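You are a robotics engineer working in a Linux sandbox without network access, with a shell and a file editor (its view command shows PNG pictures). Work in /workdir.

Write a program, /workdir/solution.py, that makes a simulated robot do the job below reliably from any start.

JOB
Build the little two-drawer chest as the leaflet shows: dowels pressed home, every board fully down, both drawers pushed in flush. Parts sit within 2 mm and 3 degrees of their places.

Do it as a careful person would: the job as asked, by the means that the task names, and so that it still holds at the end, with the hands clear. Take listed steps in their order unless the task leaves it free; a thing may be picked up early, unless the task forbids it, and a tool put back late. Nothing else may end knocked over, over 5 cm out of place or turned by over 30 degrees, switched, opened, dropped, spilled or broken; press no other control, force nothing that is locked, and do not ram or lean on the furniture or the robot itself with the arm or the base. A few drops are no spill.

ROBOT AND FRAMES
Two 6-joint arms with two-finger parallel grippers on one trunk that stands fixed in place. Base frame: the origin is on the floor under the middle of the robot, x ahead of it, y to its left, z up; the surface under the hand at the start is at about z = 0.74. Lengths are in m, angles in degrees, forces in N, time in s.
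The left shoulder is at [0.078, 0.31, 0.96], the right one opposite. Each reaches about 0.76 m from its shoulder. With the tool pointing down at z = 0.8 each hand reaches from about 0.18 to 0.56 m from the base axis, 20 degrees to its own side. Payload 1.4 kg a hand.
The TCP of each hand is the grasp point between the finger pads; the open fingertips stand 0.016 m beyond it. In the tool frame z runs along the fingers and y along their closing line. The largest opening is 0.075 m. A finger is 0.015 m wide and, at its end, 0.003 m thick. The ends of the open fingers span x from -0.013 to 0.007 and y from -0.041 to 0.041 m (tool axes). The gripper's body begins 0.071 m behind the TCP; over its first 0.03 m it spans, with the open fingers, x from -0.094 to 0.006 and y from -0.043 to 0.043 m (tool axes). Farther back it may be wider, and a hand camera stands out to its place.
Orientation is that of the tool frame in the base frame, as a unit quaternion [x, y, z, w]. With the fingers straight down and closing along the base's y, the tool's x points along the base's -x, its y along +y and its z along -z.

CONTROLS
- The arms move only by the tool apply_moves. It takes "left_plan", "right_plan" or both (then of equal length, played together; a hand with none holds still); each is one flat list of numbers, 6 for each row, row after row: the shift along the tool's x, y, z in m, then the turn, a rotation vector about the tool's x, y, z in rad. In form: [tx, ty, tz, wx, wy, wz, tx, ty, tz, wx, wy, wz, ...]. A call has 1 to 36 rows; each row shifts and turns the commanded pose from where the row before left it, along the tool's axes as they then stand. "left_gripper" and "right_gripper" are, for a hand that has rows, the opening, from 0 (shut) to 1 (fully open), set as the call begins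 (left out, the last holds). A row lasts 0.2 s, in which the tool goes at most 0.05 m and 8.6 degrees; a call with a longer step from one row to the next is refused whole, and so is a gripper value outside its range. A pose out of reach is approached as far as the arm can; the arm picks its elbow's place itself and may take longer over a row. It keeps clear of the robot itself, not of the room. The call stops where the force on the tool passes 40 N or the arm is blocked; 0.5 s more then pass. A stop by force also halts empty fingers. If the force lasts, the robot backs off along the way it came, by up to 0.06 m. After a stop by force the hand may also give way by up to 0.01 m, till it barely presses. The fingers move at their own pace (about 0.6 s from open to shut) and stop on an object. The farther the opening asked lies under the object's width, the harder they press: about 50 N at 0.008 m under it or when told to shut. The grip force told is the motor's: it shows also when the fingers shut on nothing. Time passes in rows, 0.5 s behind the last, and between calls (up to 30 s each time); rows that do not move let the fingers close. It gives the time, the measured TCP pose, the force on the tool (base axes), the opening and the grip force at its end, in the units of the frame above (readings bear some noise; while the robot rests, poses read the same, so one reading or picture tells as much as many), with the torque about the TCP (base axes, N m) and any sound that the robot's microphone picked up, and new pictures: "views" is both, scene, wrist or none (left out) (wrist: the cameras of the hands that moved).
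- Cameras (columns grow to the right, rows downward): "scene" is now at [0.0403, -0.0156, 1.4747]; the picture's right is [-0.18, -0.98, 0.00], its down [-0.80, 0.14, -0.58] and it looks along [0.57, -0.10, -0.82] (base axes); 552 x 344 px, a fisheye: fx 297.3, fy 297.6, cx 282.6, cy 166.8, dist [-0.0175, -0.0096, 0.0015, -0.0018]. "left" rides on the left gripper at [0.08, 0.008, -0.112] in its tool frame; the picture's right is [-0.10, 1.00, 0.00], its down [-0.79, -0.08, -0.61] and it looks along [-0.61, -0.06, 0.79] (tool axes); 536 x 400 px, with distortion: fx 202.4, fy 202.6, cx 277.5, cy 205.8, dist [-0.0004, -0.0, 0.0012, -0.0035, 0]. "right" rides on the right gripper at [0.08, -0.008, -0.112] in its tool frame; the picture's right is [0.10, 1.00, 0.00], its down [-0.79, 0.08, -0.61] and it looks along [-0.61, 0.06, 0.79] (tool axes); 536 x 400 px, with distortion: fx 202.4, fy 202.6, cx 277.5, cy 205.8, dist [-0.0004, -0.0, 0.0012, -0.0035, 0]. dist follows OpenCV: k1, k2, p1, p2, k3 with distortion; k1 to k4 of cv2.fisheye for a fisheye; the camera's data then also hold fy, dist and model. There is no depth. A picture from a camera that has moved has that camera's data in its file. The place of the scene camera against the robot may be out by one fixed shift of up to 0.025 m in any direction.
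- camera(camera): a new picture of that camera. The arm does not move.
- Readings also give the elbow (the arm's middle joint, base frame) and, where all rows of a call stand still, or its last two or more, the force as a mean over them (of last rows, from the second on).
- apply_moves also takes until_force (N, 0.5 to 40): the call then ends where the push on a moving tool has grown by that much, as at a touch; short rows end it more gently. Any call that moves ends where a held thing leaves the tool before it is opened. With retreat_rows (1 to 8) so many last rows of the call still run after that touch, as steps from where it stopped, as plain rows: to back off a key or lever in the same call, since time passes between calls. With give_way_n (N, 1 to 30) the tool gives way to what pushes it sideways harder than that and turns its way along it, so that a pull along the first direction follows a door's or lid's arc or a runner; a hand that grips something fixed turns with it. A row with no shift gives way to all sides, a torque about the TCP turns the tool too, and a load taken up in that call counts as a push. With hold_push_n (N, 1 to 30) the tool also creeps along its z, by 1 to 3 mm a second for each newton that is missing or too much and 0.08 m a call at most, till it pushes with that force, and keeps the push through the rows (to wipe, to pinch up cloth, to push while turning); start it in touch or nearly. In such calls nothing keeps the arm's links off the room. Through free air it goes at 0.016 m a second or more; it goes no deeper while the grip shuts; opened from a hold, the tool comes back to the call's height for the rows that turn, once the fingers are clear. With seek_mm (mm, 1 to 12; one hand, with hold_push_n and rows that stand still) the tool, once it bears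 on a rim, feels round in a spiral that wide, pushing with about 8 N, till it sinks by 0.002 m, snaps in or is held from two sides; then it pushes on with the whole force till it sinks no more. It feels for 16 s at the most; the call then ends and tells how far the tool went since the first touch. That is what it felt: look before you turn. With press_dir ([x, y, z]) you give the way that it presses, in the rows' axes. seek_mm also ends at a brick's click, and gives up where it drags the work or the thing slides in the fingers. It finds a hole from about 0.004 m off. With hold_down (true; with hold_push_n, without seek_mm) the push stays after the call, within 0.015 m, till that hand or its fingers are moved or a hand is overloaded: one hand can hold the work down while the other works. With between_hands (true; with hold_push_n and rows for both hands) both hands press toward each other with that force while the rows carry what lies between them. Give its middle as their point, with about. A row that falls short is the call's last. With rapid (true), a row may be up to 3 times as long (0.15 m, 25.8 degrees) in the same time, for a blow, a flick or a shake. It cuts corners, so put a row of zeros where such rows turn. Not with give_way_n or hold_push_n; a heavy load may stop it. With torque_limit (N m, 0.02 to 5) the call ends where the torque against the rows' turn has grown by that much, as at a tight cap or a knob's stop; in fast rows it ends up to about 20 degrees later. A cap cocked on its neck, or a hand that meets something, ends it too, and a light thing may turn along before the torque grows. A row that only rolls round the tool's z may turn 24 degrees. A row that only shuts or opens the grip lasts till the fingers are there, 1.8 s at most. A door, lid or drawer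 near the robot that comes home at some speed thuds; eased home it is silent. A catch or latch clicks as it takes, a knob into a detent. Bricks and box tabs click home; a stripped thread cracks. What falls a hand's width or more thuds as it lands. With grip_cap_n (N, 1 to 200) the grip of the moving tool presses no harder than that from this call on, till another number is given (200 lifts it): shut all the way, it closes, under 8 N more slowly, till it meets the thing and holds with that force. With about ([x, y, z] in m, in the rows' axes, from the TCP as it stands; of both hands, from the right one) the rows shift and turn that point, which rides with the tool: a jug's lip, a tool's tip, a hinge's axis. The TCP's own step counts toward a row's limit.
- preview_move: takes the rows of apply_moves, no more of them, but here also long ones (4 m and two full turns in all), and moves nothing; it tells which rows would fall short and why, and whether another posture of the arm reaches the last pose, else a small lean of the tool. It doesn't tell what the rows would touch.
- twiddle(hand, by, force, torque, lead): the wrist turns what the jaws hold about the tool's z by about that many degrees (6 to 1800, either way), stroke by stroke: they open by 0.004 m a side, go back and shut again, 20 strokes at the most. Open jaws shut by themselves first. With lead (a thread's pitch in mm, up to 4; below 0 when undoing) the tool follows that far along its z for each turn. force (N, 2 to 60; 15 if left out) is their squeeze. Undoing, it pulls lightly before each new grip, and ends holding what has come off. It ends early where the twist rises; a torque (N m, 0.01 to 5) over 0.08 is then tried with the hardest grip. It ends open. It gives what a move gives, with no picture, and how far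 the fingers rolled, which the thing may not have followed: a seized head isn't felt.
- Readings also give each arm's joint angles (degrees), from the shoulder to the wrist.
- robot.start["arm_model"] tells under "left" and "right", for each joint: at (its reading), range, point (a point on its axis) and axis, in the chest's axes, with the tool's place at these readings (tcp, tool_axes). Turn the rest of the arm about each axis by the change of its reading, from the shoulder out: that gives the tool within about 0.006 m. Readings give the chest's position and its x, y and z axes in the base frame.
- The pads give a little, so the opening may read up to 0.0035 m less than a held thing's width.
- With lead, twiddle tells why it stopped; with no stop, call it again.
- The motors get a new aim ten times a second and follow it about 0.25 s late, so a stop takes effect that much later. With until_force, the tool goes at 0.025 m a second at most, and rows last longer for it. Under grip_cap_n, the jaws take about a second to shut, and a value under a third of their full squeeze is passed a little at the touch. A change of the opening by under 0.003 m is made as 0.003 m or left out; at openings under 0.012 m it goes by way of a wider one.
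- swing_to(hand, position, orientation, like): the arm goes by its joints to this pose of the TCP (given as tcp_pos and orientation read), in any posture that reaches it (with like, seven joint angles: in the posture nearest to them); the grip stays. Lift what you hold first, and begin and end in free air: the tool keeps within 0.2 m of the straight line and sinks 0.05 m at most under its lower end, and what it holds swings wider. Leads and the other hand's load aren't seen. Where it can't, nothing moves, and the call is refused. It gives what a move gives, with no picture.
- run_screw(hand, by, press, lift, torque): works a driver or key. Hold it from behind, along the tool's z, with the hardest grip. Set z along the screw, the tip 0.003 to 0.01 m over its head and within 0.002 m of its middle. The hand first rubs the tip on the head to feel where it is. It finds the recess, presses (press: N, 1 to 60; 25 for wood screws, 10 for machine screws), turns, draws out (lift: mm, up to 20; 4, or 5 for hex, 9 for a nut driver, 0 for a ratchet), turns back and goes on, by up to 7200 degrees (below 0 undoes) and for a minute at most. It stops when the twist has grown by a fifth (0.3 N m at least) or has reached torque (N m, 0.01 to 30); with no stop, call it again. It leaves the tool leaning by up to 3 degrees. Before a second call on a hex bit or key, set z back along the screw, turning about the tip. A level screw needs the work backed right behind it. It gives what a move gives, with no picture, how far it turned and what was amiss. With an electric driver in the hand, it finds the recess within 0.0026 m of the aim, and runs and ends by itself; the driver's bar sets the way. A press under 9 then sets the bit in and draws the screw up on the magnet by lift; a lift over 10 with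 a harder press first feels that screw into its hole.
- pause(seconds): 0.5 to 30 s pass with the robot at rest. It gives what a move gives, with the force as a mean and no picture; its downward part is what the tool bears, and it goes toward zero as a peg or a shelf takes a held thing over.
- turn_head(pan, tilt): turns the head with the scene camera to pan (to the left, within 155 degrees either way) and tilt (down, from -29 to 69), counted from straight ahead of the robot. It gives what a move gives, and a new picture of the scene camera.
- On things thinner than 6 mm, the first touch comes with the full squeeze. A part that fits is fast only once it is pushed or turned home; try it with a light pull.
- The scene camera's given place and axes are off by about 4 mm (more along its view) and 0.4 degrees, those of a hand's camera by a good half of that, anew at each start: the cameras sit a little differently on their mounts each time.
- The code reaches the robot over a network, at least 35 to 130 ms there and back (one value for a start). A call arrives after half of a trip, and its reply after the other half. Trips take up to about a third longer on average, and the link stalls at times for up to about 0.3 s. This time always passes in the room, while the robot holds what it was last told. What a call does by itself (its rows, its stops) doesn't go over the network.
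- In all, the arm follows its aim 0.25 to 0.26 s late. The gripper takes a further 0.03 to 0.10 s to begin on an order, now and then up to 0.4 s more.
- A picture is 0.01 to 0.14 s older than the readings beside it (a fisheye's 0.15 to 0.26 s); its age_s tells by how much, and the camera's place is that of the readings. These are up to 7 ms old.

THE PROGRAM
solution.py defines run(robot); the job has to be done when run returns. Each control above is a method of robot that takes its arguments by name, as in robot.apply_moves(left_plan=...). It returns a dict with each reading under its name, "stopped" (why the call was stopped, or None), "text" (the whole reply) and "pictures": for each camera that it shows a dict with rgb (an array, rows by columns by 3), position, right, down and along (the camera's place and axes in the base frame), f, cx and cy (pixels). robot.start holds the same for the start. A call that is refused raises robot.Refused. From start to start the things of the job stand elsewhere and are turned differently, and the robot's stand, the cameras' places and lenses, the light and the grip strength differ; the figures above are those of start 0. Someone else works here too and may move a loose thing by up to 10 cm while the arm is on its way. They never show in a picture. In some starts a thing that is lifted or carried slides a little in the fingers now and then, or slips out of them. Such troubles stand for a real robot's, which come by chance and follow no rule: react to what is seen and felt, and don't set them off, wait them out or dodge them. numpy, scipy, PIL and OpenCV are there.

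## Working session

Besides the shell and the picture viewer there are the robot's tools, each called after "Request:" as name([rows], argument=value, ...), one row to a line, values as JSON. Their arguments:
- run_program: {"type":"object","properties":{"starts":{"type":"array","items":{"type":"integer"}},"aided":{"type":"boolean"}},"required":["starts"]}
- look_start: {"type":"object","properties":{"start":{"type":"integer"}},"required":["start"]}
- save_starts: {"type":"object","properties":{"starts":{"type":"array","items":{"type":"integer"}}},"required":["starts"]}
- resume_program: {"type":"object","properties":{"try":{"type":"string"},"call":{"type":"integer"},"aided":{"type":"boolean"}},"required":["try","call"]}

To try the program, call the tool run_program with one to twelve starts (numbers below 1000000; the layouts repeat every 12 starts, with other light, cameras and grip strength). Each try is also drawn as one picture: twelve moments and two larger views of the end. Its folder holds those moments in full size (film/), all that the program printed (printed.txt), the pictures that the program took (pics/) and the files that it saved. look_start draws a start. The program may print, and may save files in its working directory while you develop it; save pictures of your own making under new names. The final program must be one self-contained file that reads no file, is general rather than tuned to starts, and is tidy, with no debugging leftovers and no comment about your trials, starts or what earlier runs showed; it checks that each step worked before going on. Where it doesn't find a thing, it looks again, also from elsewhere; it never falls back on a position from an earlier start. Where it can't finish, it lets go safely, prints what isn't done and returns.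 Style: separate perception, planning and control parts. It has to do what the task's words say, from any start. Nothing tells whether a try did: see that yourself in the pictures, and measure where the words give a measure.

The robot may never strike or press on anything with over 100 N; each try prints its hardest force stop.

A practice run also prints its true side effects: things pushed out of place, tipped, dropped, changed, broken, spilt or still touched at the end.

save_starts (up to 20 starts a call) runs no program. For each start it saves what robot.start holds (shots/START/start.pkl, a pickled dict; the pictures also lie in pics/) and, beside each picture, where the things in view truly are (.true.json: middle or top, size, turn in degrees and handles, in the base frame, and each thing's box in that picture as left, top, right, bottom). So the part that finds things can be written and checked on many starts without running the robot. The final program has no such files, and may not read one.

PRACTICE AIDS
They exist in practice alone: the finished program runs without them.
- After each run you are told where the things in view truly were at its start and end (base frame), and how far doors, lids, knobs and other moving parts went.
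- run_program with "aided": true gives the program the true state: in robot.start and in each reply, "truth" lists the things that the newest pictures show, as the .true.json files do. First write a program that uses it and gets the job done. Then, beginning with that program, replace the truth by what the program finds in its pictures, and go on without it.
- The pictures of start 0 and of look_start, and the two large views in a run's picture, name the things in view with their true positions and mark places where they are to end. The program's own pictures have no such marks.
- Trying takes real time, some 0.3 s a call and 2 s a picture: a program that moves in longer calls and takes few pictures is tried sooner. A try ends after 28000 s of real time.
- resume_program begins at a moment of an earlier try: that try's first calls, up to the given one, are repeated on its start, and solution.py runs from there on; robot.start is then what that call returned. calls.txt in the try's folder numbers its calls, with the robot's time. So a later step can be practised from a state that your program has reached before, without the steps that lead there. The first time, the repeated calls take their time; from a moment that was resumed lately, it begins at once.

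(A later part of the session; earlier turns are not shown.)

```bash
cd /workdir; wc -l src/*.py; cat src/j_survey.py; grep -n "def bearings" -A45 src/d_vision.py
```

```text
   118 src/a_geometry.py
   181 src/b_kit.py
   150 src/c_arm.py
   418 src/d_vision.py
    97 src/e_calibration.py
   290 src/f_search.py
   211 src/g_grips.py
   527 src/h_planner.py
   247 src/i_control.py
   237 src/j_survey.py
   190 src/k_board.py
   292 src/l_dowels.py
   253 src/m_carcass.py
   158 src/n_drawers.py
   135 src/z_job.py
    20 src/zz_run.py
  3524 total


# ======================================================================================
# The job: finding the board and the loose parts
# ======================================================================================

BOARD_LEVEL = 0.749
DRAWER_AREA = (-0.185, 0.3, -0.37, 0.37)
DOWEL_AREA = (-0.2, 0.42, -0.42, 0.42)
OUT_OF_SIGHT = pose((0, 0, -1))
FALLING_ROOM = surface(np.array([-0.08, -0.06, 0.02]), np.array([0.08, 0.06, 0.06]), 0.03)
# Tool places (x, y toward the hand's side, z) and attitudes (swing, tilt, roll) for the first pictures.
FIRST_VIEWS = [(-0.03, 0.1, 0.2, 0, 15, 0), (0, 0.06, 0.17, 0, 25, 50), (-0.02, 0.12, 0.16, 0, 20, -50),
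               (-0.05, 0.08, 0.15, 30, 25, 0), (-0.03, 0.12, 0.16, -25, 25, 0)]


class Survey:
    """Finds out where the board, the hands and the loose parts are."""

    def __init__(self, rig):
        self.rig, self.world, self.cal, self.plan = rig, rig.world, rig.cal, rig.plan
        self.scene_error = np.zeros(3)

    def begin(self):
        self.rig.follow({hand: np.linspace(self.rig.arms[hand].q, parked(hand), 8)[1:] for hand in HANDS}, 0.04)
        picture, board = self.scene()
        self.cal.set_board(board, 15 * MM, 1.2 * DEG)
        self.add_drawers(picture)
        for hand in HANDS:
            self.calibrate(hand)
        self.scene_error = (board - self.cal.board())[:3, 3]

    def scene(self):
        """A scene picture that is fitted to the board, and the board's pose as this camera has it."""
        for pan, tilt in ((6, 55), (0, 50), (18, 58), (-10, 60)):
            picture = Picture(self.rig.call('turn_head', pan=pan, tilt=tilt)['pictures']['scene'])
            rough = find_board(picture, BOARD_LEVEL)
            if rough is not None:
                picture.pose, picture.cov = inverse(rough) @ picture.given, spread(15, 15, 15, 0.8, 0.8, 0.8)
                known = [part for part in self.world.parts() if not part.lost and not part.hand]
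                picture.blockers = [self.world.room]
                refine([picture], known, [], picture.blockers)
                if picture.sound:
                    board = picture.given @ inverse(picture.pose)
                    return picture, pose([*board[:2, 3], BOARD_LEVEL], rot_z(heading(board)))
        raise Trouble('the work board is not in sight')

    def check_board(self):
        """Makes sure by the scene camera that the work board lies where it is thought to."""
        self.rig.park(*HANDS)
        board = shifted(self.scene()[1], -self.scene_error)
        if np.linalg.norm((board - self.cal.board())[:2, 3]) > 0.02:
            self.shift_board(board, 10 * MM, DEG)

    def relocate(self):
        """Finds the parts that are no longer where they were: from near by, or else over the whole board."""
        self.rig.park(*HANDS)
        for part in self.world.lost():
            if part in self.world.uprights:
                self.find_upright(part)
            elif part not in self.world.drawers:
                self.look_for(part)
        self.rig.park(*HANDS)
        picture = self.scene()[0]
        self.world.drawers = [drawer for drawer in self.world.drawers if drawer not in self.world.lost()]
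        self.add_drawers(picture)
        for part in self.world.lost():
            if part in self.world.uprights or not self.recognise(picture, part, 0.5):
                raise Trouble(f'the {part.name} is nowhere to be seen')

    def find_upright(self, part):
        """Finds a lost upright, standing or fallen, from the scene camera and from three sides."""
        last, part.pose = part.pose, OUT_OF_SIGHT
        points = apply(pose(last[:3, 3] * [1, 1, 0], rot_z(heading(last))), FALLING_ROOM)
        try:
            self.rig.park(*HANDS)
            pictures = [self.scene()[0]]
            pictures[0].solids = Solids(self.world.parts())
            for _ in range(5):
                picture = self.look_at(points, np.ones(len(points)), 0.14, pictures) if len(pictures) < 4 else None
                pictures += [picture] if picture and picture.sound else []
        finally:
            part.pose = last
        place, share = pin_down(pictures, part, [self.world.room, *self.world.besides(part)])
        if share > 0.6:
            part.pose, part.lost, part.fallen, part.base = place, False, place[2, 2] < np.cos(7 * DEG), None
            part.doubt(spread(1, 1, 1, 1, 1, 1), place @ pose(part.middle()))

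    def look_for(self, part):
        """Looks from well above at the place that a lost part was taken from, and at the one where it was last."""
        for place in (part.taken_from, part.pose):
            part.pose, points = place, apply(place, part.shell(0.03))
            part.doubt(4 * RESTING)
            picture = self.look_at(points, np.ones(len(points)), floor=0.14)
            if not part.lost or picture and picture.sound and self.recognise(picture, part, 0.65):
                return

    def recognise(self, picture, part, share):
        """Tries a lost part in a picture at all places to which it may have gone or leant, and tells if it was found."""
        places = [shifted(part.pose, (x, y, 0)) for x, y in itertools.product(np.arange(-0.1, 0.11, 0.025), repeat=2)]
        places += [part.pose @ pose((x, 0, 0), rot_x(lean * DEG)) for x in (0, -0.015, 0.015) for lean in (-10, 10, -22, 22)]
        place = track_down(picture, part, self.world.besides(part), places, spread(10, 10, 3, 2, 2, 8), share)
        if place is not None:
            part.pose, part.lost = place, False
            part.doubt(spread(3, 3, 3, 1, 1, 2))
        return place is not None

    def shift_board(self, board, shift, turn):
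        self.world.room.pose = inverse(board) @ self.cal.board() @ self.world.room.pose
        self.cal.set_board(board, shift, turn)
        self.rig.carry()

    def add_drawers(self, picture):
        masks = []
        for _ in range(4):
            picture.solids, picture.free = Solids(self.world.parts() + masks), None
            place = spot_drawer(picture, DRAWER_AREA) if len(self.world.drawers) < 2 else None
            if place is None:
                break
            drawer = make_drawer(place)
            drawer.doubt(spread(5, 5, 2, 1.5, 1.5, 4))
            (self.world.drawers if confirm(picture, drawer, self.world.parts()) else masks).append(drawer)
            drawer.rest(0)
            drawer.stir(2)

    def calibrate(self, hand):
        side = 1 if hand == 'left' else -1
        sound, offsets = 0, []
        for x, y, z, swing, tilt, roll in FIRST_VIEWS:
            place = np.array([x, side * y, z])
            outward = unit((place - apply(inverse(self.cal.board()), SHOULDER[hand])) * [1, 1, 0])
            R = tool_axes(np.arctan2(outward[1], outward[0]) - side * swing * DEG, tilt * DEG, roll * DEG)
            tools = np.array([pose(place - back * outward, R) for back in np.arange(0, 0.25, 0.01)])
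            reachable = joint_room(self.cal.joints(hand, tools)) > 3 * DEG
            if reachable.any():
                self.rig.travel(hand, tools[reachable.argmax()], FULL_OPENING)
                picture = self.rig.look(hand)[0][0]
                sound += picture.sound
                offsets.append(spot_fingers(picture, self.rig.arms[hand].width, self.cal.fingers[hand]))
        self.rig.park(hand)
        offsets = [offset for offset in offsets if offset is not None]
        if sound < 3 or not offsets:
            raise Trouble(f'the {hand} camera does not make out the board and the fingers')
        self.cal.fingers[hand] = self.cal.fingers[hand] @ step_pose(np.median(offsets, axis=0))

    def look_at(self, points, weights, floor=0.0, taken=()):
        """Takes the picture that shows most of some weighted points, with the fingers over a floor; None if no hand can."""
        views = {hand: self.plan.view(hand, points, weights, floor, taken) for hand in HANDS}
        hand = max(HANDS, key=lambda hand: views[hand][1])
        if views[hand][0] is None:
            return None
        self.rig.go(hand, views[hand][0])
        return self.rig.look(hand)[0][0]

    def watch(self, part, way):
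        """Posts the free hand where its camera shows the chest and a held part on its way there."""
        hand = other(part.hand)
        tool = self.plan.vantage(hand, part, way)[0]
        if tool is not None:
            self.rig.travel(hand, tool)
            self.rig.onlooker = hand
        self.rig.look(part.hand)

    def inspect(self, part):
        """Measures how a part stands on the chest, and gives the picture."""
        for _ in range(3):
            views = {hand: self.plan.vantage(hand, part) for hand in HANDS}
            hand = min(HANDS, key=lambda hand: views[hand][1])
            if views[hand][0] is None:
                raise Trouble(f'no hand can look at the {part.name}')
            self.rig.go(hand, views[hand][0])
            part.stir(0.5)
            pictures, seen = self.rig.look(hand)
            if part in seen:
                return pictures[0]
        part.base, part.lost = None, True
        raise Trouble(f'the {part.name} does not show on the chest')

    def under_top(self):
        """What a dowel can lie on if it has rolled under the loose top, and the area there."""
        top = self.world.top
        return self.plan.things([top]), np.repeat(top.pose[:2, 3], 2) + [-0.085, 0.085, -0.155, 0.155]

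    def update_dowels(self, picture, area=DOWEL_AREA):
        """Strikes out the loose dowels that a picture does not show where it should, and enters the new ones."""
        if not picture.sound:
            return
        counts = picture.counts
        for dowel in self.world.loose_dowels():
            looked, found = counts.get(dowel, (0, 0))
            buried = Solids(self.world.besides(dowel)).distance(dowel.pose[None, :3, 3]).min() < 0.001
            if buried or looked >= 10 and found < 0.45 * looked:
                self.world.dowels.remove(dowel)
        picture.solids, picture.free = Solids(self.world.parts() + picture.blockers[1:]), None
        for place in spot_dowels(picture, self.plan.things(), area) + spot_dowels(picture, *self.under_top()):
            dowel = make_dowel(place)
            dowel.doubt(spread(1, 1, 3, 3, 3, 1) if stands(dowel) else spread(2, 2, 0.4, 2, 2, 8))
            if confirm(picture, dowel, self.world.parts()) and stands_out(picture, dowel):
                axis, eye = apply(dowel.pose, [[0, 0, z] for z in (-0.008, 0, 0.008)]), picture.pose[:3, 3]
                twice = self.world.dowels and np.isfinite(Solids(self.world.dowels).cast(eye, axis - eye)[0]).any()
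                # Next to a drawer, wood counts as a dowel only if the drawer itself has been made out.
                walled = any(Solids([drawer]).distance(axis).min() < (0.002 if looked < 1.7 * found else 0.02)
                             for drawer, (looked, found) in counts.items() if drawer in self.world.drawers)
                before = axis + np.linspace(0, 0.03, 7)[:, None, None] * unit(eye - axis)
                fitted = Solids([self.world.chest.pegs()]).distance(before).min() < 0.005
                if not (twice or walled or fitted) and Solids(self.world.parts()).distance(axis).max() > 0.002:
                    self.world.dowels.append(dowel)

    def look_round(self, hand, place):
        """Looks for dowels round a place, from where a hand is, and tells if any has come or gone."""
        known = list(self.world.dowels)
        self.update_dowels(self.rig.look(hand)[0][0], np.repeat(place[:2, 3], 2) + [-0.07, 0.07, -0.07, 0.07])
        return self.world.dowels != known

    def still_there(self, dowel):
        """Takes another look at a loose dowel, and strikes it out unless it shows."""
        points = apply(dowel.pose, dowel.shell()) + 0.002 * UP
        picture = self.look_at(points, np.ones(len(points)))
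        if picture is not None and not stands_out(picture, dowel):
            self.world.dowels.remove(dowel)
        return dowel in self.world.dowels

    def find_dowels(self, wanted, near=None, views=12):
        """Looks round, first near the holder or a given point, until so many loose dowels are known."""
        layers = resting_places(self.plan.things(), DOWEL_AREA, 0.008), resting_places(*self.under_top(), 0.02)
        points = np.vstack([points[open_] for points, open_ in layers])
        middle = np.c_[np.clip(points[:, 0], -0.12, 0.3), np.full(len(points), HOLDER_Y * MM)] if near is None else near[:2]
        weights = np.exp(-np.linalg.norm(points[:, :2] - middle, axis=1) / 0.05) * np.where(points[:, 2] > 0.03, 0.1, 1)
        for _ in range(views):
            if len(self.world.loose_dowels()) >= wanted:
                break
            some = self.plan.random.choice(len(points), 700, p=weights / weights.sum())
            picture = self.look_at(points[some], np.ones(len(some)))
            weights[some] *= 0.1 if picture is None else 0.7
            if picture is not None:
                weights *= 1.02 - np.minimum(1, 1.5 * sight(picture, points)[1])
                self.update_dowels(picture)
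356:def bearings(picture, parts, hand):
357-    """Fits a hand's camera whose pose is in great doubt from starts all round; gives the copy of its picture that fits best."""
358-    def trial(shift):
359-        twin = copy.copy(picture)
360-        twin.pose = shifted(picture.pose, shift)
361-        fit([twin], parts, (), [hand.at(shifted(hand.pose, shift))])
362-        return twin
363-
364-    shifts = itertools.product((-0.03, 0, 0.03), (-0.05, -0.025, 0, 0.025, 0.05), (0,))
365-    return max(map(trial, shifts), key=lambda twin: np.sum(twin.outline.trust - 0.3))
366-
367-
368-def seek(pictures, part, others):
369-    """A clearly better pose, somewhat further afield, for a part whose outline was hardly found; or None."""
370-    looked, found = pictures[0].counts[part]
371-    if part.boxes and looked >= 14 and found < 0.68 * looked:
372-        for size in (3,) if part.base else (3, 9):
373-            twin = part.at(part.pose)
374-            twin.stir(size)
375-            wanted, got = fit(list(map(copy.copy, pictures)), [twin], [twin], list(map(copy.copy, others)))[twin]
376-            if got > max(0.58 * wanted, 1.15 * found + 4):
377-                return twin.pose
378-    return None
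379-
380-
381-def likeliest(picture, part, others, starts, play):
382-    """Fits copies of a part from several places, and gives the one that the edges bear out best."""
383-    def support(twin):
384-        trial = copy.copy(picture)
385-        twin.doubt(play)
386-        looked, _ = fit([trial], [twin], [twin], list(map(copy.copy, others + picture.blockers)))[twin]
387-        return trial.outline.trust.sum() / max(looked, 20)
388-
389-    return max(map(part.at, starts), key=support)
390-
391-
392-def observe(pictures, parts, blockers):
393-    """Refines the cameras and all parts but the first; does so anew if one of them has strayed."""
394-    before = [(thing, thing.pose, thing.cov) for thing in pictures + parts + blockers]
395-    seen = refine(pictures, parts, parts[1:], blockers)
396-    places = {part: seek(pictures, part, [rest for rest in parts if rest is not part] + blockers) for part in parts[1:]}
397-    strays = {part: place for part, place in places.items() if place is not None}
398-    if strays:
399-        for thing, place, cov in before:
400-            thing.pose, thing.cov = strays.get(thing, place), cov
401-        for part in strays:
```

```bash
cd /workdir; cat src/i_control.py; cat /tmp/c1.py
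```

```text
# ======================================================================================
# Control: moving the soft arms, gripping, pressing and looking
# ======================================================================================

def rows_along(hand, joints):
    tools = [forward(q, hand) for q in joints]
    return np.array([step_between(a, b) for a, b in zip(tools, tools[1:])])


def paced(paths, steps):
    """Joint angles, row by row, along the hands' paths: with given row lengths, starting and ending gently."""
    moves = np.array([rows_along(hand, path) for hand, path in paths.items()])
    sizes = np.maximum(np.linalg.norm(moves[..., :3], axis=2), np.linalg.norm(moves[..., 3:], axis=2) / 3.2).max(axis=0)
    run = np.r_[0, np.cumsum(sizes / steps + 1e-9)]
    for count in itertools.count(1):
        speeds = np.minimum(1, np.minimum(np.arange(1, count + 1) / 2, np.arange(count, 0, -1) / 3))
        if speeds.sum() >= run[-1]:
            break
    marks = np.r_[0, np.cumsum(speeds), speeds.sum()] * run[-1] / speeds.sum()
    return {hand: np.array([np.interp(marks, run, column) for column in path.T]).T for hand, path in paths.items()}


def parked(hand):
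    """Joint angles that keep a hand out of the way and out of the scene camera's view."""
    side = 1 if hand == 'left' else -1
    return backward(pose([0.315, side * 0.53, 0.97], tool_axes(side * 20 * DEG, 15 * DEG)), hand)


class Rig:
    """Works the robot, and keeps the world and the calibration in step with it."""

    def __init__(self, robot, world):
        self.robot, self.world = robot, world
        self.arms = {hand: Arm(hand, robot.start) for hand in HANDS}
        lenses = {hand: Picture(robot.start['pictures'][hand], hand) for hand in HANDS}
        self.cal = Calibration({hand: inverse(forward(arm.q, hand)) @ lenses[hand].given for hand, arm in self.arms.items()})
        self.plan = Planner(world, self.cal, self.arms, lenses)
        self.tool = self.plan.tool
        self.onlooker, self.snaps = None, 0

    def call(self, name, **arguments):
        try:
            reply = getattr(self.robot, name)(**arguments)
        except self.robot.Refused as refusal:
            raise Trouble(f'{name} was refused: {refusal}')
        for hand, arm in self.arms.items():
            if hand + '_tcp_pos' in reply:
                moved = arm.read(reply)
                if moved > 0.15 * DEG:
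                    self.cal.travelled(hand, moved)
        if reply.get('stopped'):
            self.forget_command(*HANDS)
        self.snaps += 'snap' in str(reply.get('heard'))
        self.carry()
        return reply

    def carry(self):
        for part in self.world.parts():
            if part.hand:
                part.pose = self.tool(part.hand) @ part.grip

    def send(self, joints, opening=None, **options):
        """One call of rows through the joint angles of one or both hands; raises Trouble if they do not all run."""
        for hand, path in joints.items():
            options[hand + '_plan'] = rows_along(hand, path).ravel().tolist()
            if opening is not None:
                options[hand + '_gripper'] = float(np.clip(opening / FULL_OPENING, 0, 1))
            self.arms[hand].command = path[-1]
        try:
            reply = self.call('apply_moves', **options)
            fault = reply['stopped'] or next((key for key in reply if 'hand out of reach' in key), None)
            if fault:
                raise Trouble(fault)
        except Trouble:
            self.forget_command(*HANDS)
            raise
        return reply

    def hold_still(self, *hands, rows=1, **options):
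        return self.send({hand: [self.arms[hand].command] * (rows + 1) for hand in hands}, **options)

    def forget_command(self, *hands):
        for arm in map(self.arms.get, hands):
            arm.command, arm.command_known, arm.sag = arm.q, False, np.zeros(6)

    def follow(self, paths, steps, opening=None):
        joints = paced({hand: np.vstack([self.arms[hand].command, path]) for hand, path in paths.items()}, steps)
        for first in range(0, min(map(len, joints.values())) - 1, 36):
            self.send({hand: path[first:first + 37] for hand, path in joints.items()}, opening)

    def regain_command(self, hand):
        """Puts the command where the arm is, after a call that has left it unknown."""
        arm = self.arms[hand]
        if not arm.command_known:
            tool, arm.command = forward(arm.q, hand), arm.q
            with contextlib.suppress(Trouble):
                self.call('swing_to', hand=hand, position=tool[:3, 3].tolist(),
                          orientation=Rotation.from_matrix(tool[:3, :3]).as_quat().tolist())
            arm.command_known = True

    def move(self, hand, goal, opening=None, wary=False):
        """Takes a hand to some joint angles by a free way, and tells if it got there; if wary, it stops before a tight spot."""
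        arm, load = self.arms[hand], self.world.load(hand)
        if not np.all(np.isfinite(goal)):
            raise Trouble(f'the {hand} hand does not reach')
        self.onlooker = None if hand == self.onlooker else self.onlooker
        self.regain_command(hand)
        opening = None if load else opening
        path, clear = self.plan.route(hand, goal, max(arm.width, opening or 0))
        stop = np.flatnonzero(clear[:np.flatnonzero(clear < 0.011).max(initial=0)] > 0.015).max(initial=0)
        short = wary and stop > 6
        if short:
            path, clear = path[:stop + 1], clear[:stop + 1]
        steps = np.clip(1.2 * np.minimum(clear[1:], clear[:-1]), 0.008, 0.03 if load else 0.04)
        fade = np.clip(np.linspace(4, -4, len(path)), 0, 1)[:, None]
        last = np.clip((path[-1] - path[max(-4, -len(path))]) / STICKING, -1, 1)
        path = path + fade * (arm.command - arm.q) + fade[::-1] * 0.8 * STICKING * last
        arm.sag = np.zeros(6)
        self.follow({hand: path[1:]}, steps, opening)
        if np.abs(arm.command - arm.q).max() > 2.2 * DEG:
            self.forget_command(hand)
        return not short

    def travel(self, hand, tool, opening=None):
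        """Takes a hand to a pose, with a look before any tight spot."""
        if not self.move(hand, self.cal.joints(hand, tool), opening, wary=True):
            before = self.plan.space(hand).clearance(tool, self.arms[hand].width)
            self.look(hand)
            if self.plan.space(hand).clearance(tool, self.arms[hand].width) < min(before - 0.002, 0):
                raise Trouble(f'something is in the way of the {hand} hand')
            self.move(hand, self.cal.joints(hand, tool), opening)

    def go(self, hand, tool, opening=None):
        """Takes a hand to a pose, with the other one out of its way."""
        if self.plan.near(hand, tool):
            self.park(other(hand))
        self.travel(hand, tool, opening)

    def park(self, *hands):
        for hand in hands:
            if np.abs(self.arms[hand].q - parked(hand)).max() > 5 * DEG:
                self.move(hand, parked(hand))

    def course(self, hand, goal, force=(0, 0, 0), point=TIP_MIDDLE):
        """Commands that move a hand straight to a pose, leading each joint by its friction and by a force to be added."""
        self.regain_command(hand)
        arm = self.arms[hand]
        start, shares = self.tool(hand) @ pose(point), np.linspace(0, 1, 9)
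        tools = np.array([blend(start, goal @ pose(point), share) for share in shares]) @ pose(-point)
        path = self.cal.joints(hand, tools, arm.sense)
        way = path[-1] - path[0]
        path += self.cal.joints(hand, goal, np.where(np.abs(way) > 0.15 * DEG, np.sign(way), arm.sense)) - path[-1]
        if joint_room(path).min() < min(joint_room(arm.q), 0) - 6 * DEG:
            raise Trouble(f'the {hand} hand does not reach')
        moving = np.abs(way) > np.array([0.03, 0.03, 0.04, 0.06, 0.08, 0.25]) * DEG
        lead = arm.command - arm.q
        taut = (lead - arm.sag) * np.sign(way) > 0.5 * STICKING
        lead = np.where(moving & ~taut, arm.sag + STICKING * np.sign(way), lead)
        extra = jacobian(path[-1], hand, point)[:3].T @ self.cal.board()[:3, :3] @ force / STIFFNESS
        path = path[1:] + lead + shares[1:, None] * extra
        path[-1] = np.where(moving, path[-1], arm.command + extra)
        return path

    def glide(self, hand, goal, step=0.008, **options):
        self.follow({hand: self.course(hand, goal, **options)}, step)

    def is_at(self, hand, goal, point, within, way, turn):
        """Whether a point of a hand is where the goal puts it; along a given way it may be further off."""
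        error = apply(self.tool(hand), point) - apply(goal, point)
        askew = np.linalg.norm(step_between(self.tool(hand), goal)[3:])
        return np.linalg.norm(error - 0.6 * (error @ way) * way) < within and askew < turn

    def settle(self, hand, goal, point=TIP_MIDDLE, within=0.0008, tries=4, way=UP, turn=DEG):
        """Corrects a hand until it is at its goal, or has had so many tries."""
        for _ in range(tries):
            if self.is_at(hand, goal, point, within, way, turn):
                break
            self.glide(hand, goal, point=point)

    def relax(self, *hands):
        """Takes back the commands to where the arms are, so that they no longer push."""
        for hand in hands:
            self.regain_command(hand)
        self.follow({hand: [self.arms[hand].q] for hand in hands}, 0.015)
        for hand in hands:
            self.arms[hand].sag = np.zeros(6)

    def rise(self, hand, height, step=0.01):
        """Lifts a hand straight up, or as nearly so as the arm can."""
        self.glide(hand, self.cal.tool(hand, self.plan.lifted(hand, self.arms[hand].q, height)), step)

    def press(self, hand, force):
        """Presses straight down for some seconds."""
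        rows = {hand + '_plan': [0.0] * 6 * 20}
        try:
            self.call('apply_moves', hold_push_n=force, press_dir=(-self.tool(hand)[2, :3]).tolist(), **rows)
        finally:
            self.forget_command(hand)
            self.world.chest.stir(1)

    def set_fingers(self, hand, opening):
        self.hold_still(hand, opening=opening)
        return self.arms[hand].width

    def release(self, hand, opening):
        load = self.world.load(hand)
        if load:
            load.hand = load.errand = None
        self.set_fingers(hand, opening)
        self.world.chest.stir(0.5)

    def pictures(self, *hands):
        """New pictures of some hands' cameras, at the poses that the readings lead to expect."""
        reply = self.hold_still(*hands, views='wrist')
        pictures = [Picture(reply['pictures'][hand], hand) for hand in hands]
        for picture, arm in zip(pictures, map(self.arms.get, hands)):
            picture.pose, picture.cov, _ = self.cal.expect(arm.hand, arm.q, arm.sense)
        return pictures

    def take_bearings(self, hand):
        """Finds out roughly where a hand is, and tells if the picture has left no doubt about it."""
        picture = bearings(self.pictures(hand)[0], self.world.parts(), self.plan.hand(hand))
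        picture.cov = picture.cov + spread(2, 2, 2, 0.4, 0.4, 0.4)
        sure = np.sum(picture.outline.trust > 0.4) > max(0.64 * len(picture.outline.trust), 60)
        if sure:
            self.cal.learn(hand, self.arms[hand].q, self.arms[hand].sense, picture)
        return sure

    def look(self, *hands):
        """Takes pictures, also with an onlooker's camera, and refines all by them; tells the pictures and the parts seen."""
        pictures = self.pictures(*hands, *[self.onlooker] * (self.onlooker not in (None, *hands)))
        blockers = [self.world.room] + [self.plan.hand(hand) for hand in HANDS]
        tools = {hand: self.tool(hand) for hand in HANDS}
        parts = self.world.parts()
        seen = observe(pictures, parts, blockers)
        for picture in pictures:
            picture.blockers, picture.solids = blockers, Solids(parts + blockers[1:])
            tools[picture.hand] = picture.pose @ self.cal.fingers[picture.hand]
            if picture.sound:
                self.cal.learn(picture.hand, self.arms[picture.hand].q, self.arms[picture.hand].sense, picture)
        for part in seen:
            if part.hand:
                part.grip = inverse(tools[part.hand]) @ part.pose
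        self.carry()
        return pictures, seen
__name__='x'; exec(open('/tmp/k1.py').read())
import types
def spic(run):
    f=sorted(glob.glob(f'/workdir/runs/{run}/pics/00[1-5]_scene.png'))[0]; d=json.load(open(f[:-4]+'.json')); d['rgb']=cv2.imread(f)[...,::-1]; return d
rng=np.random.default_rng(1)
runs=sorted(r.split('/')[-2] for r in glob.glob('/workdir/runs/04[0267]_*/log.pkl'))[int(sys.argv[1])::2]
for run in runs:
    log=pickle.load(open(f'/workdir/runs/{run}/log.pkl','rb'))
    if len(log)<30: continue
    st=dict(log[0][2]); st['pictures']={h:dict(st['pictures'][h],rgb=np.zeros((400,536,3))) for h in HANDS}
    job=Job(types.SimpleNamespace(start=st)); rig=job.rig; sv=job.survey; w=job.world
    rig.call=lambda *a,**k:{'pictures':{'scene':spic(run)}}
    p,board=sv.scene(); rig.cal.set_board(board,15*MM,1.2*DEG); sv.add_drawers(p)
    out=[]; seen=set(); t0=time.time()
    for n,(name,k,r) in enumerate(log[1:30],1):
        for h,a in rig.arms.items():
            if h+'_tcp_pos' in r: a.read(r)
        hs=[h for h in r.get('pictures',{}) if h in HANDS and h not in seen]
        for h in hs:
            seen.add(h); p=pic(run,log,n,h); a=rig.arms[h]; p.pose,p.cov,_=rig.cal.expect(h,a.q,a.sense); hand=rig.plan.hand(h)
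            one=copy.copy(p); fit([one],w.parts(),(),[copy.copy(hand)])
            b=bearings(p,w.parts(),hand); sh=lambda q:round(float(np.mean(q.outline.trust>0.4)),2)
            off=(b.pose-p.pose)[:3,3]; ang=np.linalg.norm(step_between(b.pose,p.pose)[3:])/DEG
            # stress: put the prior 2.5 sd away
            bad=0
            for _ in range(2):
                d=rng.normal(size=6); d=np.linalg.cholesky(p.cov)@(d/np.linalg.norm(d)*3.5)
                q=copy.copy(p); q.pose=b.pose@step_pose(d); c=bearings(q,w.parts(),hand.at(q.pose@inverse(p.pose)@hand.pose))
                if np.linalg.norm((c.pose-b.pose)[:3,3])>0.004: out.append(f'BAD{sh(c)}')
            out.append(f'{h[0]} one {sh(one)} best {sh(b)} n {len(b.outline.trust)} off {np.round(off/MM).astype(int).tolist()} {ang:.1f} |')
    print(run[-3:],*out,round(time.time()-t0),flush=True)
```

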